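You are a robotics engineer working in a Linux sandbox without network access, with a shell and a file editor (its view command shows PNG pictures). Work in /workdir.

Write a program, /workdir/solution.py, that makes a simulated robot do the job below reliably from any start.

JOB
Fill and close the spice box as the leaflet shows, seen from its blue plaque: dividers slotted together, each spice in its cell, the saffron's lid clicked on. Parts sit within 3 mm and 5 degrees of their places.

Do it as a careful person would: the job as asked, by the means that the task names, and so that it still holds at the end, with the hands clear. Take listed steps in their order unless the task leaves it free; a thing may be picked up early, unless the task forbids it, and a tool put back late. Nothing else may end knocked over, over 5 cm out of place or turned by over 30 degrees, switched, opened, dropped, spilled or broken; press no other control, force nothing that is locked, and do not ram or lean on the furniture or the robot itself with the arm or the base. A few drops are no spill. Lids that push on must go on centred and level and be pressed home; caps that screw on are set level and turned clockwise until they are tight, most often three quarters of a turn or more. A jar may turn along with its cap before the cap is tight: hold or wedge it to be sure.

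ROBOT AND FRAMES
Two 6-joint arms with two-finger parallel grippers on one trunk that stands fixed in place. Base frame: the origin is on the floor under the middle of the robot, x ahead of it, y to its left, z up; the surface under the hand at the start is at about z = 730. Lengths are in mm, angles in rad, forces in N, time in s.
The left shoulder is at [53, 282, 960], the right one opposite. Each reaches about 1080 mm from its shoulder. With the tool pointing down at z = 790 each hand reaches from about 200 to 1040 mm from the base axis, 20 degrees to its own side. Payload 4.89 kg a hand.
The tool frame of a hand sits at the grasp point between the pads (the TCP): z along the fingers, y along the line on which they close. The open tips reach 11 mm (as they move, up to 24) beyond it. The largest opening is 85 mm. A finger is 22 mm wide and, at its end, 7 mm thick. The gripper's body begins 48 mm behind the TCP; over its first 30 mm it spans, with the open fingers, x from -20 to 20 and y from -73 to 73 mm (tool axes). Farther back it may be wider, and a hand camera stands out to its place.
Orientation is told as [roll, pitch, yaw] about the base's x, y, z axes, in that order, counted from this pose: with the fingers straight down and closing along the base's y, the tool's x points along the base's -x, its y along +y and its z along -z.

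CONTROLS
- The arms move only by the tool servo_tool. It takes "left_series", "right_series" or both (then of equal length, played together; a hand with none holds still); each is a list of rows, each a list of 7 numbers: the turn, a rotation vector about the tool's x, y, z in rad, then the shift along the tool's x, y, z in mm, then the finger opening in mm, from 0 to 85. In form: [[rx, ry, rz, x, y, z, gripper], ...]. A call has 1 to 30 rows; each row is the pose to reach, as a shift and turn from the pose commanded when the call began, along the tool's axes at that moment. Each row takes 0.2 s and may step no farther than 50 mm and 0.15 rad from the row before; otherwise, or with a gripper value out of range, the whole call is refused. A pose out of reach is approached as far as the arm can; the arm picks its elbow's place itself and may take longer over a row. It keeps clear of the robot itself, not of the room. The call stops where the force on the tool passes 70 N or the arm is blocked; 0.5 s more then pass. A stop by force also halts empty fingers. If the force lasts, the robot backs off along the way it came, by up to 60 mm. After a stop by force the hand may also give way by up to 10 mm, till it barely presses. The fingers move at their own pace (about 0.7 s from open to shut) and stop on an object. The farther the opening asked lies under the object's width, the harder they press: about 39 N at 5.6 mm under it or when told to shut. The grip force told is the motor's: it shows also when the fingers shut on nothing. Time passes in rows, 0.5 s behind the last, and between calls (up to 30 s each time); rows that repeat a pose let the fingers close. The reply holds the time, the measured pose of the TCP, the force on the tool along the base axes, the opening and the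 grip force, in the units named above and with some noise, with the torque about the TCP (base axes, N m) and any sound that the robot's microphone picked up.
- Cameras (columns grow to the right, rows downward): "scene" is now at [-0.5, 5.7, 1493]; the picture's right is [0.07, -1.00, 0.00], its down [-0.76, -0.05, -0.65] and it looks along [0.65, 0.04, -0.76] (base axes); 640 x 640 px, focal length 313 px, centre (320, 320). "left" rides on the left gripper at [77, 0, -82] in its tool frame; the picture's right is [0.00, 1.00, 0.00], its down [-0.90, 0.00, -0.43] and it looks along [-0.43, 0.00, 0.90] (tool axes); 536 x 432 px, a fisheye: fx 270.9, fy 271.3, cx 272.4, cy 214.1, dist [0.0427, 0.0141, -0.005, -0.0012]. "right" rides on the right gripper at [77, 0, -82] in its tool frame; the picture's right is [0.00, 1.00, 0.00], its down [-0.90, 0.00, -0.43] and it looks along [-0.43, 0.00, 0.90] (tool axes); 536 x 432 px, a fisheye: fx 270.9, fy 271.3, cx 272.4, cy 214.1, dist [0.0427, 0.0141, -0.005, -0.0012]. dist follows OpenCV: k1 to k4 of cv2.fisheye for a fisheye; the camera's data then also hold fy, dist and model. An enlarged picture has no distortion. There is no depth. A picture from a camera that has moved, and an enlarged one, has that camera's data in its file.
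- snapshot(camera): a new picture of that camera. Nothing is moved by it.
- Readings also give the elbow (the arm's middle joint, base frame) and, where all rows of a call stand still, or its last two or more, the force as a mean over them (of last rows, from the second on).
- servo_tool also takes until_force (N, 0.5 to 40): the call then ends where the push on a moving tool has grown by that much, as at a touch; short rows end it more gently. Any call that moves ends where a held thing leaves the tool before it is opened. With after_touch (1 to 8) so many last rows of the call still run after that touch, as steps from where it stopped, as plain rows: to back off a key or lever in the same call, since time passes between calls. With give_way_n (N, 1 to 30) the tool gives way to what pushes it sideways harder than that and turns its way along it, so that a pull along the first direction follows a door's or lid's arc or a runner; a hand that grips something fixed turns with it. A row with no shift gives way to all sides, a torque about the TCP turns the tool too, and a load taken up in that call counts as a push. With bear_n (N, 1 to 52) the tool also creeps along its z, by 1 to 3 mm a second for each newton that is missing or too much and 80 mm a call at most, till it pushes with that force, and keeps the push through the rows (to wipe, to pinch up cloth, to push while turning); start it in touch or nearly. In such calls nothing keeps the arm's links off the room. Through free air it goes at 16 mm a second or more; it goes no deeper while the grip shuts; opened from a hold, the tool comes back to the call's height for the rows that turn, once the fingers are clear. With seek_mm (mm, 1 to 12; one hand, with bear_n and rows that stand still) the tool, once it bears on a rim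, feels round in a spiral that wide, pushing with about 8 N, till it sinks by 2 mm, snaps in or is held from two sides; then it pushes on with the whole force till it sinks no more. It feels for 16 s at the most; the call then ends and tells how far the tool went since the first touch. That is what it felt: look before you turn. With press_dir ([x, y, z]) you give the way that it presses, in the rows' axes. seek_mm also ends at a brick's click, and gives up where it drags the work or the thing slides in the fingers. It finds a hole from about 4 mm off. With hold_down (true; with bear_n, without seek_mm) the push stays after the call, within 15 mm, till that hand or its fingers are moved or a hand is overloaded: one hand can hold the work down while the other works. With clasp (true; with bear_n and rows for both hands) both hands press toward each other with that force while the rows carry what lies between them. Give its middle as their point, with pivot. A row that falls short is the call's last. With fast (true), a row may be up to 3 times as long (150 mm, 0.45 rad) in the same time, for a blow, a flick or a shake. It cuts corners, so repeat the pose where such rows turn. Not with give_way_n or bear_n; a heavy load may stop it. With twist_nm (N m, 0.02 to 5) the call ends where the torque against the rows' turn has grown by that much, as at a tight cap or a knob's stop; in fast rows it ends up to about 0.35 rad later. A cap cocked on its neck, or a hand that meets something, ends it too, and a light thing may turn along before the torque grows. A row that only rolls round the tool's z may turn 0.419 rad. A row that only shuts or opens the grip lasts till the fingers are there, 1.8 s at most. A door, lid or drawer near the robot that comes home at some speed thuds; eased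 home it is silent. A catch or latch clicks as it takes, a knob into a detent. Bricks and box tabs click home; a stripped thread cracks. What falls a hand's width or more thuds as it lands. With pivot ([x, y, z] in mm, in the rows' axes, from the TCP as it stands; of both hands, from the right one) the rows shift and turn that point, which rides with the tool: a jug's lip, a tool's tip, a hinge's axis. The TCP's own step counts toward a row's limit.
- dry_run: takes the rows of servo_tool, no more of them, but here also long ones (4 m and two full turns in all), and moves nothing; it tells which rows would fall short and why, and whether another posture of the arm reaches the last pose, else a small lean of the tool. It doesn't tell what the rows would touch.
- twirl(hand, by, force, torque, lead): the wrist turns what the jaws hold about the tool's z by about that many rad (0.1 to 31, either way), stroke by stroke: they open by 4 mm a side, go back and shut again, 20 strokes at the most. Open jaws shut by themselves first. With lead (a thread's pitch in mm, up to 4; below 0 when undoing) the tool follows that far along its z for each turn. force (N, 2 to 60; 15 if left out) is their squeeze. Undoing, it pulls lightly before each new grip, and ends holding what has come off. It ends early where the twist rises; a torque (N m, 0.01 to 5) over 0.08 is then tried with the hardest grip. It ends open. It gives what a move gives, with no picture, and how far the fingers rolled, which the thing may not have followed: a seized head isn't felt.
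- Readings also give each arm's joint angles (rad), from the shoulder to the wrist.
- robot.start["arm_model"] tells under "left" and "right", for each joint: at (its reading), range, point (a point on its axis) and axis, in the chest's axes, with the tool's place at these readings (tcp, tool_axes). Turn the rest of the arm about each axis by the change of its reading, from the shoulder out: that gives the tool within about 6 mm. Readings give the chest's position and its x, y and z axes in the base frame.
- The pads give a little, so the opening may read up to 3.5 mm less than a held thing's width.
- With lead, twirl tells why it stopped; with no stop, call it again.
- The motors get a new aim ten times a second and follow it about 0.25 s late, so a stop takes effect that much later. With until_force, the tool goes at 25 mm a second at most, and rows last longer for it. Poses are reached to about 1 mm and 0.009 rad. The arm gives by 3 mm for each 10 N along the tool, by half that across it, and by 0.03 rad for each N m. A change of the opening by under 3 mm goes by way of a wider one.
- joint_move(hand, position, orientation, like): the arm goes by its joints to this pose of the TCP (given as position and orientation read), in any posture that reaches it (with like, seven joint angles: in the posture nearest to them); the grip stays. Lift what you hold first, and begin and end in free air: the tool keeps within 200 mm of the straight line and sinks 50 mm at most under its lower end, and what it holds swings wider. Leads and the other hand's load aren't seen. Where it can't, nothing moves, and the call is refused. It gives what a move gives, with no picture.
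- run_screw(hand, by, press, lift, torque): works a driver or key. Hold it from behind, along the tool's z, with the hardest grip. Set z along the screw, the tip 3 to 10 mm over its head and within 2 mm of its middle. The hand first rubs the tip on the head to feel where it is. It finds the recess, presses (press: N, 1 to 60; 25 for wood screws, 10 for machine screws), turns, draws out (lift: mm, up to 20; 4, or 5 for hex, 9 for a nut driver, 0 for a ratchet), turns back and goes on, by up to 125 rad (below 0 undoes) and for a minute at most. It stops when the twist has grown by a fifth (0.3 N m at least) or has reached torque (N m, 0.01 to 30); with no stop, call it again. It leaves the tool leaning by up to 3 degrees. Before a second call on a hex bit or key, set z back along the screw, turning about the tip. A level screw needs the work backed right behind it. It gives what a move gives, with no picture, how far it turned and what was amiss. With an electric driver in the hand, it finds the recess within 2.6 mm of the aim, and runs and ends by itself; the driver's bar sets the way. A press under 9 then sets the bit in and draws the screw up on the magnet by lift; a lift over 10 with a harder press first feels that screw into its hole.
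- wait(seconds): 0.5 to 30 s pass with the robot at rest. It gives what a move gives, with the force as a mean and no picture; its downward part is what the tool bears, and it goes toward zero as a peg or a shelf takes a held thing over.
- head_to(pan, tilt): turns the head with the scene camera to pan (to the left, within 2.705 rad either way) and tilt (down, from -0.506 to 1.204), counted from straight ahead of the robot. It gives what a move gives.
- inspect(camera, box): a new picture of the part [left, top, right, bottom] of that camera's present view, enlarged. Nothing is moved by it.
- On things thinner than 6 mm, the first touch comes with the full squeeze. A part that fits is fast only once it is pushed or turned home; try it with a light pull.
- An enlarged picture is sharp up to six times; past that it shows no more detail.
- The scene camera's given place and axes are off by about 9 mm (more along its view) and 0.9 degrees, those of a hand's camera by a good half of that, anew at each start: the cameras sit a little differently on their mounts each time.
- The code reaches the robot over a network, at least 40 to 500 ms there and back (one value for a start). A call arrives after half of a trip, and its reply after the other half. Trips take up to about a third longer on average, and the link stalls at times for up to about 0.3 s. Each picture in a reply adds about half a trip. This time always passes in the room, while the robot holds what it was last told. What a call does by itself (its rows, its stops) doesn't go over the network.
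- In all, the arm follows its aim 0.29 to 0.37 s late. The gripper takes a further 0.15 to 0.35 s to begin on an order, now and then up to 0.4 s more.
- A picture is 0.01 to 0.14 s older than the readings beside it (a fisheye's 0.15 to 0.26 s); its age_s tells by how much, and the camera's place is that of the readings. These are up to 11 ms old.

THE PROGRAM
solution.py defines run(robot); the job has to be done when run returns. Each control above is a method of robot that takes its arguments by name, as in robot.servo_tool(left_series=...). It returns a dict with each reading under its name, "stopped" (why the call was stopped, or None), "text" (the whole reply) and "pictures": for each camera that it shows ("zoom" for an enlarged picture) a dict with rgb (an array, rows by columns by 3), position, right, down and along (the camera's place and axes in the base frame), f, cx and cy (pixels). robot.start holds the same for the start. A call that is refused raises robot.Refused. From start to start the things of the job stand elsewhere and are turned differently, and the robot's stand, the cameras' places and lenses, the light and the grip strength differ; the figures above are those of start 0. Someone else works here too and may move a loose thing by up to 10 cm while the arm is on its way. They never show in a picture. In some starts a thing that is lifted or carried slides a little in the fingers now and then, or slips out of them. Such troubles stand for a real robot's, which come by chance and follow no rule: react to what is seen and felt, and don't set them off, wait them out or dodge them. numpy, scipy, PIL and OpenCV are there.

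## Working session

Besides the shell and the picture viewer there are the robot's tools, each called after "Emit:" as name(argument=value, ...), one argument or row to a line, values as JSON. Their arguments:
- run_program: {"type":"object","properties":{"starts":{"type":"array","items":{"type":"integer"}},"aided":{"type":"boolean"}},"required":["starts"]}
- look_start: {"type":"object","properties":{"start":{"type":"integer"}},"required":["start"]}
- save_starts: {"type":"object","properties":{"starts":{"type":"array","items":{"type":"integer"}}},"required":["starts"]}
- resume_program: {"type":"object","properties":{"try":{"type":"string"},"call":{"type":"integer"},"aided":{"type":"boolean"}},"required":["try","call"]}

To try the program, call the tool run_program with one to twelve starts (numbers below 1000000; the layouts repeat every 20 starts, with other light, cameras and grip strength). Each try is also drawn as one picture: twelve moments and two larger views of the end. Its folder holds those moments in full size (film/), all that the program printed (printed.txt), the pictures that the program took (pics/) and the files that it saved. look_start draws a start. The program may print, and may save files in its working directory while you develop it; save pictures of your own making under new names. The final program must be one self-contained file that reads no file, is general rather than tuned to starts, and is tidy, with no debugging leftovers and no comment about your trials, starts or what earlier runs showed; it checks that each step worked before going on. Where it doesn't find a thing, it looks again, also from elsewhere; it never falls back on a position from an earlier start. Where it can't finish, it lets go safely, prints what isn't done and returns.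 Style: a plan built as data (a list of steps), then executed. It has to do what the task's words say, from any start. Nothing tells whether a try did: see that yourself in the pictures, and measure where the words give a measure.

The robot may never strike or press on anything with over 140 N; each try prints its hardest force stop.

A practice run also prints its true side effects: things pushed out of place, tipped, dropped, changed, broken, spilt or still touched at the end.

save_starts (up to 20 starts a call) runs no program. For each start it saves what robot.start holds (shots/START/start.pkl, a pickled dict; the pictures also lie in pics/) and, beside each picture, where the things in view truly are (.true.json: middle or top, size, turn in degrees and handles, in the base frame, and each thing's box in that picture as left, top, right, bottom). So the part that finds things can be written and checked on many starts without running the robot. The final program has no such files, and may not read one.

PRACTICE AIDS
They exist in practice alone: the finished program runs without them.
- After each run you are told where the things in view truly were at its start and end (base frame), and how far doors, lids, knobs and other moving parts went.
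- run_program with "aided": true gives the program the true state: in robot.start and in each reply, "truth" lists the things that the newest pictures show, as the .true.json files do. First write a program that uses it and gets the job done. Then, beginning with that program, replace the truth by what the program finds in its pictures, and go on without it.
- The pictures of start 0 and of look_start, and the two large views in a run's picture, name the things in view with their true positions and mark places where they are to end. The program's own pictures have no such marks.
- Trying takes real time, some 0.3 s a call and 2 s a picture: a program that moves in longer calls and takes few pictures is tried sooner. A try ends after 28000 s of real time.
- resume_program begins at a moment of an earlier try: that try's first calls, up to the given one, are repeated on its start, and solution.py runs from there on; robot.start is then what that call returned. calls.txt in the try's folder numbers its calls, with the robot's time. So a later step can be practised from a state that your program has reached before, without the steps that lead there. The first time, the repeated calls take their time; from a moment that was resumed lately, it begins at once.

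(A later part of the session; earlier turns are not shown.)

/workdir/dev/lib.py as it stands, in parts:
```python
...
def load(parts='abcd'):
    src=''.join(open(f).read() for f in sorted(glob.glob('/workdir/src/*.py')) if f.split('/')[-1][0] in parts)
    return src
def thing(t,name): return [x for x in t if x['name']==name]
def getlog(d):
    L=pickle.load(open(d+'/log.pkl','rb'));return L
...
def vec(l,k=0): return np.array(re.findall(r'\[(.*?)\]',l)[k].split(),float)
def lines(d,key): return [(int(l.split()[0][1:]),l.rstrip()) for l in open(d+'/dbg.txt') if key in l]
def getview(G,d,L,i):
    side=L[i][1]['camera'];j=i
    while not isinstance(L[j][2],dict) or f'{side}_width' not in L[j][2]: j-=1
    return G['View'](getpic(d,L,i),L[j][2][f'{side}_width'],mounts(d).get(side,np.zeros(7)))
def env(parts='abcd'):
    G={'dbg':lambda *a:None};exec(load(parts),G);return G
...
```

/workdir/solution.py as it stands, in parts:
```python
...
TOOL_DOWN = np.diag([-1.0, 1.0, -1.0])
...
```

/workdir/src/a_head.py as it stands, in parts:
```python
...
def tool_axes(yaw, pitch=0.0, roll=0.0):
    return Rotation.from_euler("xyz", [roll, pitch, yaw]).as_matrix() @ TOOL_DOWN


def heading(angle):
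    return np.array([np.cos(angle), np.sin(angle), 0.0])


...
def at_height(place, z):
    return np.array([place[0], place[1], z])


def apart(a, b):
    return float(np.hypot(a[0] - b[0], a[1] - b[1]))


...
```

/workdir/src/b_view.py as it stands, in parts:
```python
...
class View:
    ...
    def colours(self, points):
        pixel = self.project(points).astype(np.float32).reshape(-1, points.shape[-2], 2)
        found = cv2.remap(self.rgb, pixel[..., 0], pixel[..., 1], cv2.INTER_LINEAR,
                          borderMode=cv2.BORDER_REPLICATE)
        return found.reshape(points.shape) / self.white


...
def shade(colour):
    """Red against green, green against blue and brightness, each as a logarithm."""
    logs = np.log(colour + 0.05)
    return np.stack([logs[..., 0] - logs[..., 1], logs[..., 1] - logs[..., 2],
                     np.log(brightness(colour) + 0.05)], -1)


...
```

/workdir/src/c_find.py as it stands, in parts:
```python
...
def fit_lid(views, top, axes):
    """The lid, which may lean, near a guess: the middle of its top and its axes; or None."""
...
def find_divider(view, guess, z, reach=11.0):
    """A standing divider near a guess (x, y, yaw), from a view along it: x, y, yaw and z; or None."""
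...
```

```bash
cd /workdir && tail -c 1500 runs/012_start24/printed.txt; echo; cat > dev/t_lid2.py <<'E'
import sys;sys.path.insert(0,'dev')
from lib import *
G=env();globals().update(G);G['dbg']=lambda *a:print('     ',*a)
for d in sorted(glob.glob('runs/01[12]_*')):
    L=getlog(d)
    W=np.array([getview(G,d,L,i).white for i in range(1,len(L),3) if L[i][0]=='snapshot' and L[i][1]['camera']=='right'])
    print(d,'white g',np.round(W[:,1]).astype(int))
    S=lines(d,'STEP fit_lid')
    if not S: continue
    i0=S[0][0]
    I=[i for i in range(i0+1,len(L)) if L[i][2]['pictures']][5:8]
    for i in I:
        v=getview(G,d,L,i);t=thing(L[i][2]['truth'],'spice box lid')[0]
        top=v.tool_at+v.tool_axes@[0,0,66-38.8];ax=v.tool_axes@TOOL_DOWN
        r=fit_lid([v],top,ax)
        if r: print('  ',i,r[0]+(31-38.8)*r[1][:,2],np.degrees(Rotation.from_matrix(r[1]).as_euler('xyz')),t['centre'],t['yaw'],t['tilt'])
E
python3 dev/t_lid2.py
```

```text
~~~~^^^^^^^^^^^^
  File "solution.py", line 914, in fit_lid
    work_in(hand, goal, 7, 1.0)
    ~~~~~~~^^^^^^^^^^^^^^^^^^^^
  File "solution.py", line 732, in work_in
    hand.move(shifted(goal, z=free + 3), 10)
    ~~~~~~~~~^^^^^^^^^^^^^^^^^^^^^^^^^^^^^^^
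  File "solution.py", line 572, in move
    raise Trouble(f"the {self.side} hand did not get to its place ({stopped})")
<run_path>.Trouble: the left hand did not get to its place (None)

During handling of the above exception, another exception occurred:

Traceback (most recent call last):
  File "solution.py", line 1007, in run
    _run(_Rec(robot))
    ~~~~^^^^^^^^^^^^^
  File "solution.py", line 942, in run
    hand.travel(hand.lookout(at, TABLE + 290, at[3], 0.25), CLEAR, grip=85.0)
    ~~~~~~~~~~~^^^^^^^^^^^^^^^^^^^^^^^^^^^^^^^^^^^^^^^^^^^^^^^^^^^^^^^^^^^^^^
  File "solution.py", line 595, in travel
    self.rise(clear)
    ~~~~~~~~~^^^^^^^
  File "solution.py", line 591, in rise
    self.move(pose(at_height(self.aim, z), *self.aim[3:]), step, rest=0)
    ~~~~~~~~~^^^^^^^^^^^^^^^^^^^^^^^^^^^^^^^^^^^^^^^^^^^^^^^^^^^^^^^^^^^
  File "solution.py", line 572, in move
    raise Trouble(f"the {self.side} hand did not get to its place ({stopped})")
<run_path>.Trouble: the left hand did not get to its place (None)

runs/011_start0 white g [176 159 157 172 167]
runs/011_start21 white g [211 211 195 215 212]
runs/011_start22 white g [201 217 186 192 180]
runs/011_start23 white g [156 160 155 153 163]
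runs/012_start24 white g [165 162 133 165 153 159 157 155 167 170 168 145 174 177 172 178 194 166 154 159 170 165]
         lid [-2.64  0.15  1.37 -0.   -0.01  0.  ] 0.9204545454545454
   486 [820.32 364.88 844.43] [-0.12 -0.12  8.08] [821.0, 364.0, 844.0] 98.0 0
         lid [-2.49  0.47  1.41  0.   -0.01  0.  ] 0.9659090909090909
   488 [588.43 142.79 846.36] [ 0.11 -0.16 -9.87] [589.0, 142.0, 846.0] 80.0 0
runs/012_start25 white g [188 193 183 213 191 169 206 196 180 210 173 201 188 216 201 191 180 182 195 205 211 213]
runs/012_start26 white g [193 207 209 183 186 182 188 180 193 180 208]
         lid [-2.78  2.14 -2.8   0.   -0.01  0.  ] 0.9625
   387 [820.14 435.07 844.2 ] [  0.17  -0.   -40.37] [821.0, 435.0, 844.0] -130.0 0
         lid [-3.5  -0.43 -2.87  0.01 -0.    0.  ] 1.0
   389 [427.17 194.79 842.64] [ 0.41 -0.15  2.98] [428.0, 194.0, 843.0] -87.0 0
         lid [-3.18 -0.34 -2.83  0.01 -0.03  0.  ] 1.0
   395 [427.68 194.26 793.45] [ 0.26 -1.44  2.66] [428.0, 194.0, 794.0] -87.0 2
runs/012_start27 white g [188 186 163 189 172]
runs/012_start28 white g [189 183 180 178 184]
runs/012_start29 white g [197 187 171 194 184 191 193 185 178 193 178 209 199 188 201 204 209 186 204 205 181 210 185]
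         lid [-1.24  0.87  1.31 -0.   -0.    0.  ] 0.9358974358974359
   483 [823.56 339.46 843.56] [-0.22  0.01 -0.83] [823.0, 339.0, 844.0] 89.0 0
         lid [-1.38 -0.12  1.33  0.01  0.01  0.  ] 0.9102564102564102
   485 [588.74  70.63 846.7 ] [0.38 0.9  3.88] [588.0, 71.0, 847.0] 94.0 1
         lid [ 1.91  9.53 21.05  0.01 -0.2   0.  ] 0.3157894736842105
```

```bash
cd /workdir && cat > dev/t_gap.py <<'E'
import json,glob,numpy as np
for s in range(20):
    T={}
    for f in glob.glob(f'shots/{s}/pics/*.true.json'):
        j=json.load(open(f));j=j if isinstance(j,list) else j.get('things',j)
        for k,t in enumerate(j): T[t['name']+(str(np.round(t['centre'][:2])) if 'div' in t['name'] else '')]=t
    cups={n:np.array(t['centre'][:2]) for n,t in T.items() if 'cup' in n}
    def sq(p,t,h=(99.3,99.3)):
        a=np.radians(t['yaw']);d=p-t['centre'][:2];q=np.abs([d@[np.cos(a),np.sin(a)],d@[-np.sin(a),np.cos(a)]])-h
        return np.linalg.norm(np.maximum(q,0))
    cc=min(np.linalg.norm(a-b) for n,a in cups.items() for m,b in cups.items() if n<m)
    print(s,len(cups),'cc %.0f box %.0f lid %.0f'%(cc,min(sq(p,T['spice box']) for p in cups.values()),min(sq(p,T['spice box lid']) for p in cups.values())),
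      'rack %.0f'%min(sq(p,t,(89.6,2.5)) for p in cups.values() for n,t in T.items() if 'div' in n),'cap-box %.0f'%sq(cups['saffron cup lid'],T['spice box']),cups['saffron cup lid'],T['spice box']['centre'][:2],T['spice box']['yaw'],T['spice box lid']['centre'][:2])
E
python3 dev/t_gap.py; grep -h -B3 -A3 "left the tool" runs/01[012]_*/dbg.txt | cut -c1-200
```

```text
0 10 cc 76 box 48 lid 81 rack 100 cap-box 260 [ 718. -289.] [619.0, 70.0] -90.0 [810.0, 358.0]
1 10 cc 92 box 58 lid 188 rack 158 cap-box 67 [825.  69.] [658.0, 77.0] -86.0 [864.0, 354.0]
2 10 cc 70 box 62 lid 116 rack 94 cap-box 203 [835. 132.] [509.0, 26.0] -119.0 [887.0, 358.0]
3 10 cc 87 box 50 lid 84 rack 193 cap-box 50 [725.  30.] [574.0, -27.0] -92.0 [728.0, 217.0]
4 10 cc 90 box 52 lid 200 rack 195 cap-box 56 [728.  48.] [574.0, 117.0] -91.0 [821.0, 360.0]
5 10 cc 77 box 62 lid 203 rack 165 cap-box 62 [754. 145.] [590.0, 115.0] -94.0 [946.0, 397.0]
6 10 cc 90 box 77 lid 115 rack 180 cap-box 213 [740.  35.] [431.0, 189.0] 3.0 [822.0, 437.0]
7 10 cc 98 box 56 lid 133 rack 108 cap-box 61 [826.  57.] [666.0, 37.0] -89.0 [882.0, 284.0]
8 10 cc 94 box 43 lid 124 rack 172 cap-box 53 [871.  30.] [719.0, 120.0] -90.0 [870.0, 363.0]
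9 10 cc 83 box 59 lid 61 rack 201 cap-box 81 [758. 177.] [589.0, 59.0] 6.0 [822.0, 336.0]
10 10 cc 86 box 71 lid 227 rack 232 cap-box 71 [717.  24.] [518.0, 79.0] -52.0 [850.0, 335.0]
11 10 cc 82 box 56 lid 316 rack 205 cap-box 116 [ 576. -129.] [608.0, 84.0] -102.0 [776.0, 350.0]
12 10 cc 81 box 74 lid 227 rack 66 cap-box 74 [799. -53.] [710.0, 137.0] -101.0 [800.0, 404.0]
13 10 cc 76 box 84 lid 305 rack 244 cap-box 84 [841. -11.] [733.0, 181.0] -97.0 [909.0, 424.0]
14 10 cc 90 box 54 lid 171 rack 180 cap-box 54 [812. -43.] [657.0, -8.0] -87.0 [840.0, 226.0]
15 10 cc 70 box 61 lid 97 rack 195 cap-box 171 [825. 115.] [556.0, 87.0] 98.0 [837.0, 327.0]
16 10 cc 82 box 54 lid 43 rack 175 cap-box 85 [ 811. -114.] [719.0, 70.0] -90.0 [908.0, 336.0]
17 10 cc 82 box 55 lid 156 rack 94 cap-box 68 [838. 174.] [670.0, 197.0] -89.0 [811.0, 428.0]
18 10 cc 87 box 60 lid 341 rack 236 cap-box 157 [ 687. -136.] [654.0, 127.0] -8.0 [769.0, 403.0]
19 10 cc 89 box 48 lid 207 rack 97 cap-box 54 [874.  -6.] [720.0, 52.0] -89.0 [930.0, 336.0]
#115    play left 6 {'until_force': 6} None [492.98 285.54 770.43 0.894 0.0040 -0.0020] [-0.300 -0.100 0.800] [0.0100 -0.0200 -0.0100] 17.90 
#116    play left 5 {} None [492.98 285.54 770.33 0.894 0.0040 -0.0020] [0.300 -0.600 -0.600] [-0.0200 -0.0100 0.0200] 4.80 
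#117 held [-1.064 0.494 5.31] [-0.0020 -0.0040 -0.0026]
#118    play left 10 {} stopped in row 10 (left hand): the held thing left the tool; the commanded pose is now the measured one [492.78 284.33 841.22 0.894 0.0040 -0.0020] [0.0000 0.200 -0.100] [0.020
--
#143    play left 6 {'until_force': 6} None [521.58 383.61 767.60 -1.039 0.0000 -0.0030] [0.300 -0.400 0.0000] [0.0200 0.0100 0.0300] 17.70 
#144    play left 5 {} None [521.48 383.61 767.60 -1.039 0.0000 -0.0020] [-0.600 0.300 0.400] [-0.0100 0.0000 0.0100] 4.90 
#145 held [0.0857 0.0927 2.644] [-0.0020 -0.0000 -0.0005]
#146    play left 10 {} stopped in row 10 (left hand): the held thing left the tool; the commanded pose is now the measured one [521.16 383.30 838.84 -1.039 0.0000 -0.0020] [0.300 -0.100 -0.400] [0.00
#146 TROUBLE the left hand did not get to its place (stopped in row 10 (left hand): the held thing left the tool; the commanded pose is now the measured one)
#147    play left 5 {} None [521.16 383.30 838.84 -1.039 0.0000 -0.0020] [0.300 -0.800 -1.100] [-0.0400 0.0100 0.0400] 11.60 
#148    play left 1 {} None [520.66 383.20 859.94 -1.039 0.0000 -0.0020] [0.700 0.800 0.500] [0.0200 -0.0300 0.0100] 11.60 
#149    play left 8 {} None [548.66 335.50 921.64 -1.039 0.252 -0.0040] [-0.200 -0.100 0.500] [0.0000 -0.0500 -0.0200] 85.30 
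--
#212    play left 6 {'until_force': 4} None [421.17 76.21 784.47 0.0010 0.0000 0.0020] [-0.500 0.400 -0.100] [0.0000 0.0000 0.0400] 60.10 
#213    play left 5 {} None [421.17 76.21 784.57 -0.0020 -0.0020 -0.0050] [0.300 -0.300 -0.500] [-0.0200 0.0100 0.0200] 48.30 
#214 held [0.313 0.0000 8.53] [-0.0050 0.0020 -0.0020]
#215    play left 8 {} stopped in row 8 (left hand): the held thing left the tool; the commanded pose is now the measured one [421.30 76.61 858.43 -0.0020 0.0050 -0.0070] [0.300 -0.900 0.200] [0.0100 
#215 TROUBLE the left hand did not get to its place (stopped in row 8 (left hand): the held thing left the tool; the commanded pose is now the measured one)
#216    play left 5 {} None [421.10 76.61 858.33 -0.0020 0.0050 -0.0070] [0.0000 -1.000 -0.300] [0.0000 0.0200 0.0200] 11.80 
#217    play left 8 {} None [475.30 76.11 921.33 -0.0020 0.249 -0.0050] [-0.400 0.400 1.000] [0.0000 0.0600 0.0100] 85.00 
#218 STEP fit_cup (rose, 1, 0) 1
```

```bash
cd /workdir && cat dev/t_div.py && cat > dev/t_divcol.py <<'E'
import sys;sys.path.insert(0,'dev')
from lib import *
G=env();globals().update(G)
R={'dark':[],'pale':[]}
for d in sorted(glob.glob('runs/01[12]_*')):
    L=getlog(d)
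    for i,l in lines(d,'divider pair'):
        if L[i][0]!='inspect': continue
        v=getview(G,d,L,i);p=vec(l);yaw=float(l.split(',')[1])
        j=max(k for k in range(i) if L[k][0]=='snapshot' and L[k][1]['camera']=='left')
        t=min([t for t in L[i][2]['truth'] if 'div' in t['name']],key=lambda t:apart(t['centre'],p))
        f=find_divider(v,[*p[:2],yaw],765)
        if f is None: continue
        pts=at_height(f,f[3])+np.outer(np.r_[-85:-35:3,35:85:3],heading(f[2]))
        c=np.median(v.colours(pts),0);R[t['name'][:4]].append([*shade(c),f[3]])
for k,r in R.items(): r=np.array(r);print(k,len(r),r.min(0),r.mean(0),r.max(0))
E
python3 dev/t_divcol.py
```

```text
import sys;sys.path.insert(0,'dev')
from lib import *
G=env();globals().update(G)
last=[None]
G['dbg']=lambda *a:last.__setitem__(0,a)
rng=np.random.default_rng(0);R=[]
for d in sorted(glob.glob('runs/01[12]_*')):
    L=getlog(d)
    for i,l in lines(d,'divider pair'):
        v=getview(G,d,L,i);T=[t for t in L[i][2]['truth'] if 'divider' in t['name'] and t['centre'][2]<751]
        if not T: continue
        t=min(T,key=lambda t:apart(t['centre'],v.tool_at))
        if apart(t['centre'],v.tool_at)>12: continue
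        g=np.array([*(np.array(t['centre'][:2])+rng.normal(0,4,2)),np.radians(t['yaw'])+rng.normal(0,.03)])
        p=find_divider(v,g,765);a=last[0];q=a[1]
        e=(at_height(q,0)-at_height(t['centre'],0))@turn(wrap(q[2]-heading(0)[1],np.pi)*UP)
        R.append([e[0],e[1],q[3]-765,q[4],*a[2:]])
        if p is None or abs(e[0])>1.5 or abs(e[1])>2.5 or abs(q[3]-765.5)>1.5: print(d,i,t['name'],p is None,np.array(R[-1]))
R=np.array(R);print(len(R));print(R.mean(0),R.std(0),R.min(0),sep='\n')
dark 40 [  0.13   0.04  -1.22 763.98] [  0.21   0.08  -1.05 765.63] [  0.28   0.12  -0.81 766.14]
pale 40 [  0.03   0.08  -0.34 765.1 ] [  0.18   0.33  -0.22 765.92] [  0.21   0.39  -0.13 766.5 ]
```

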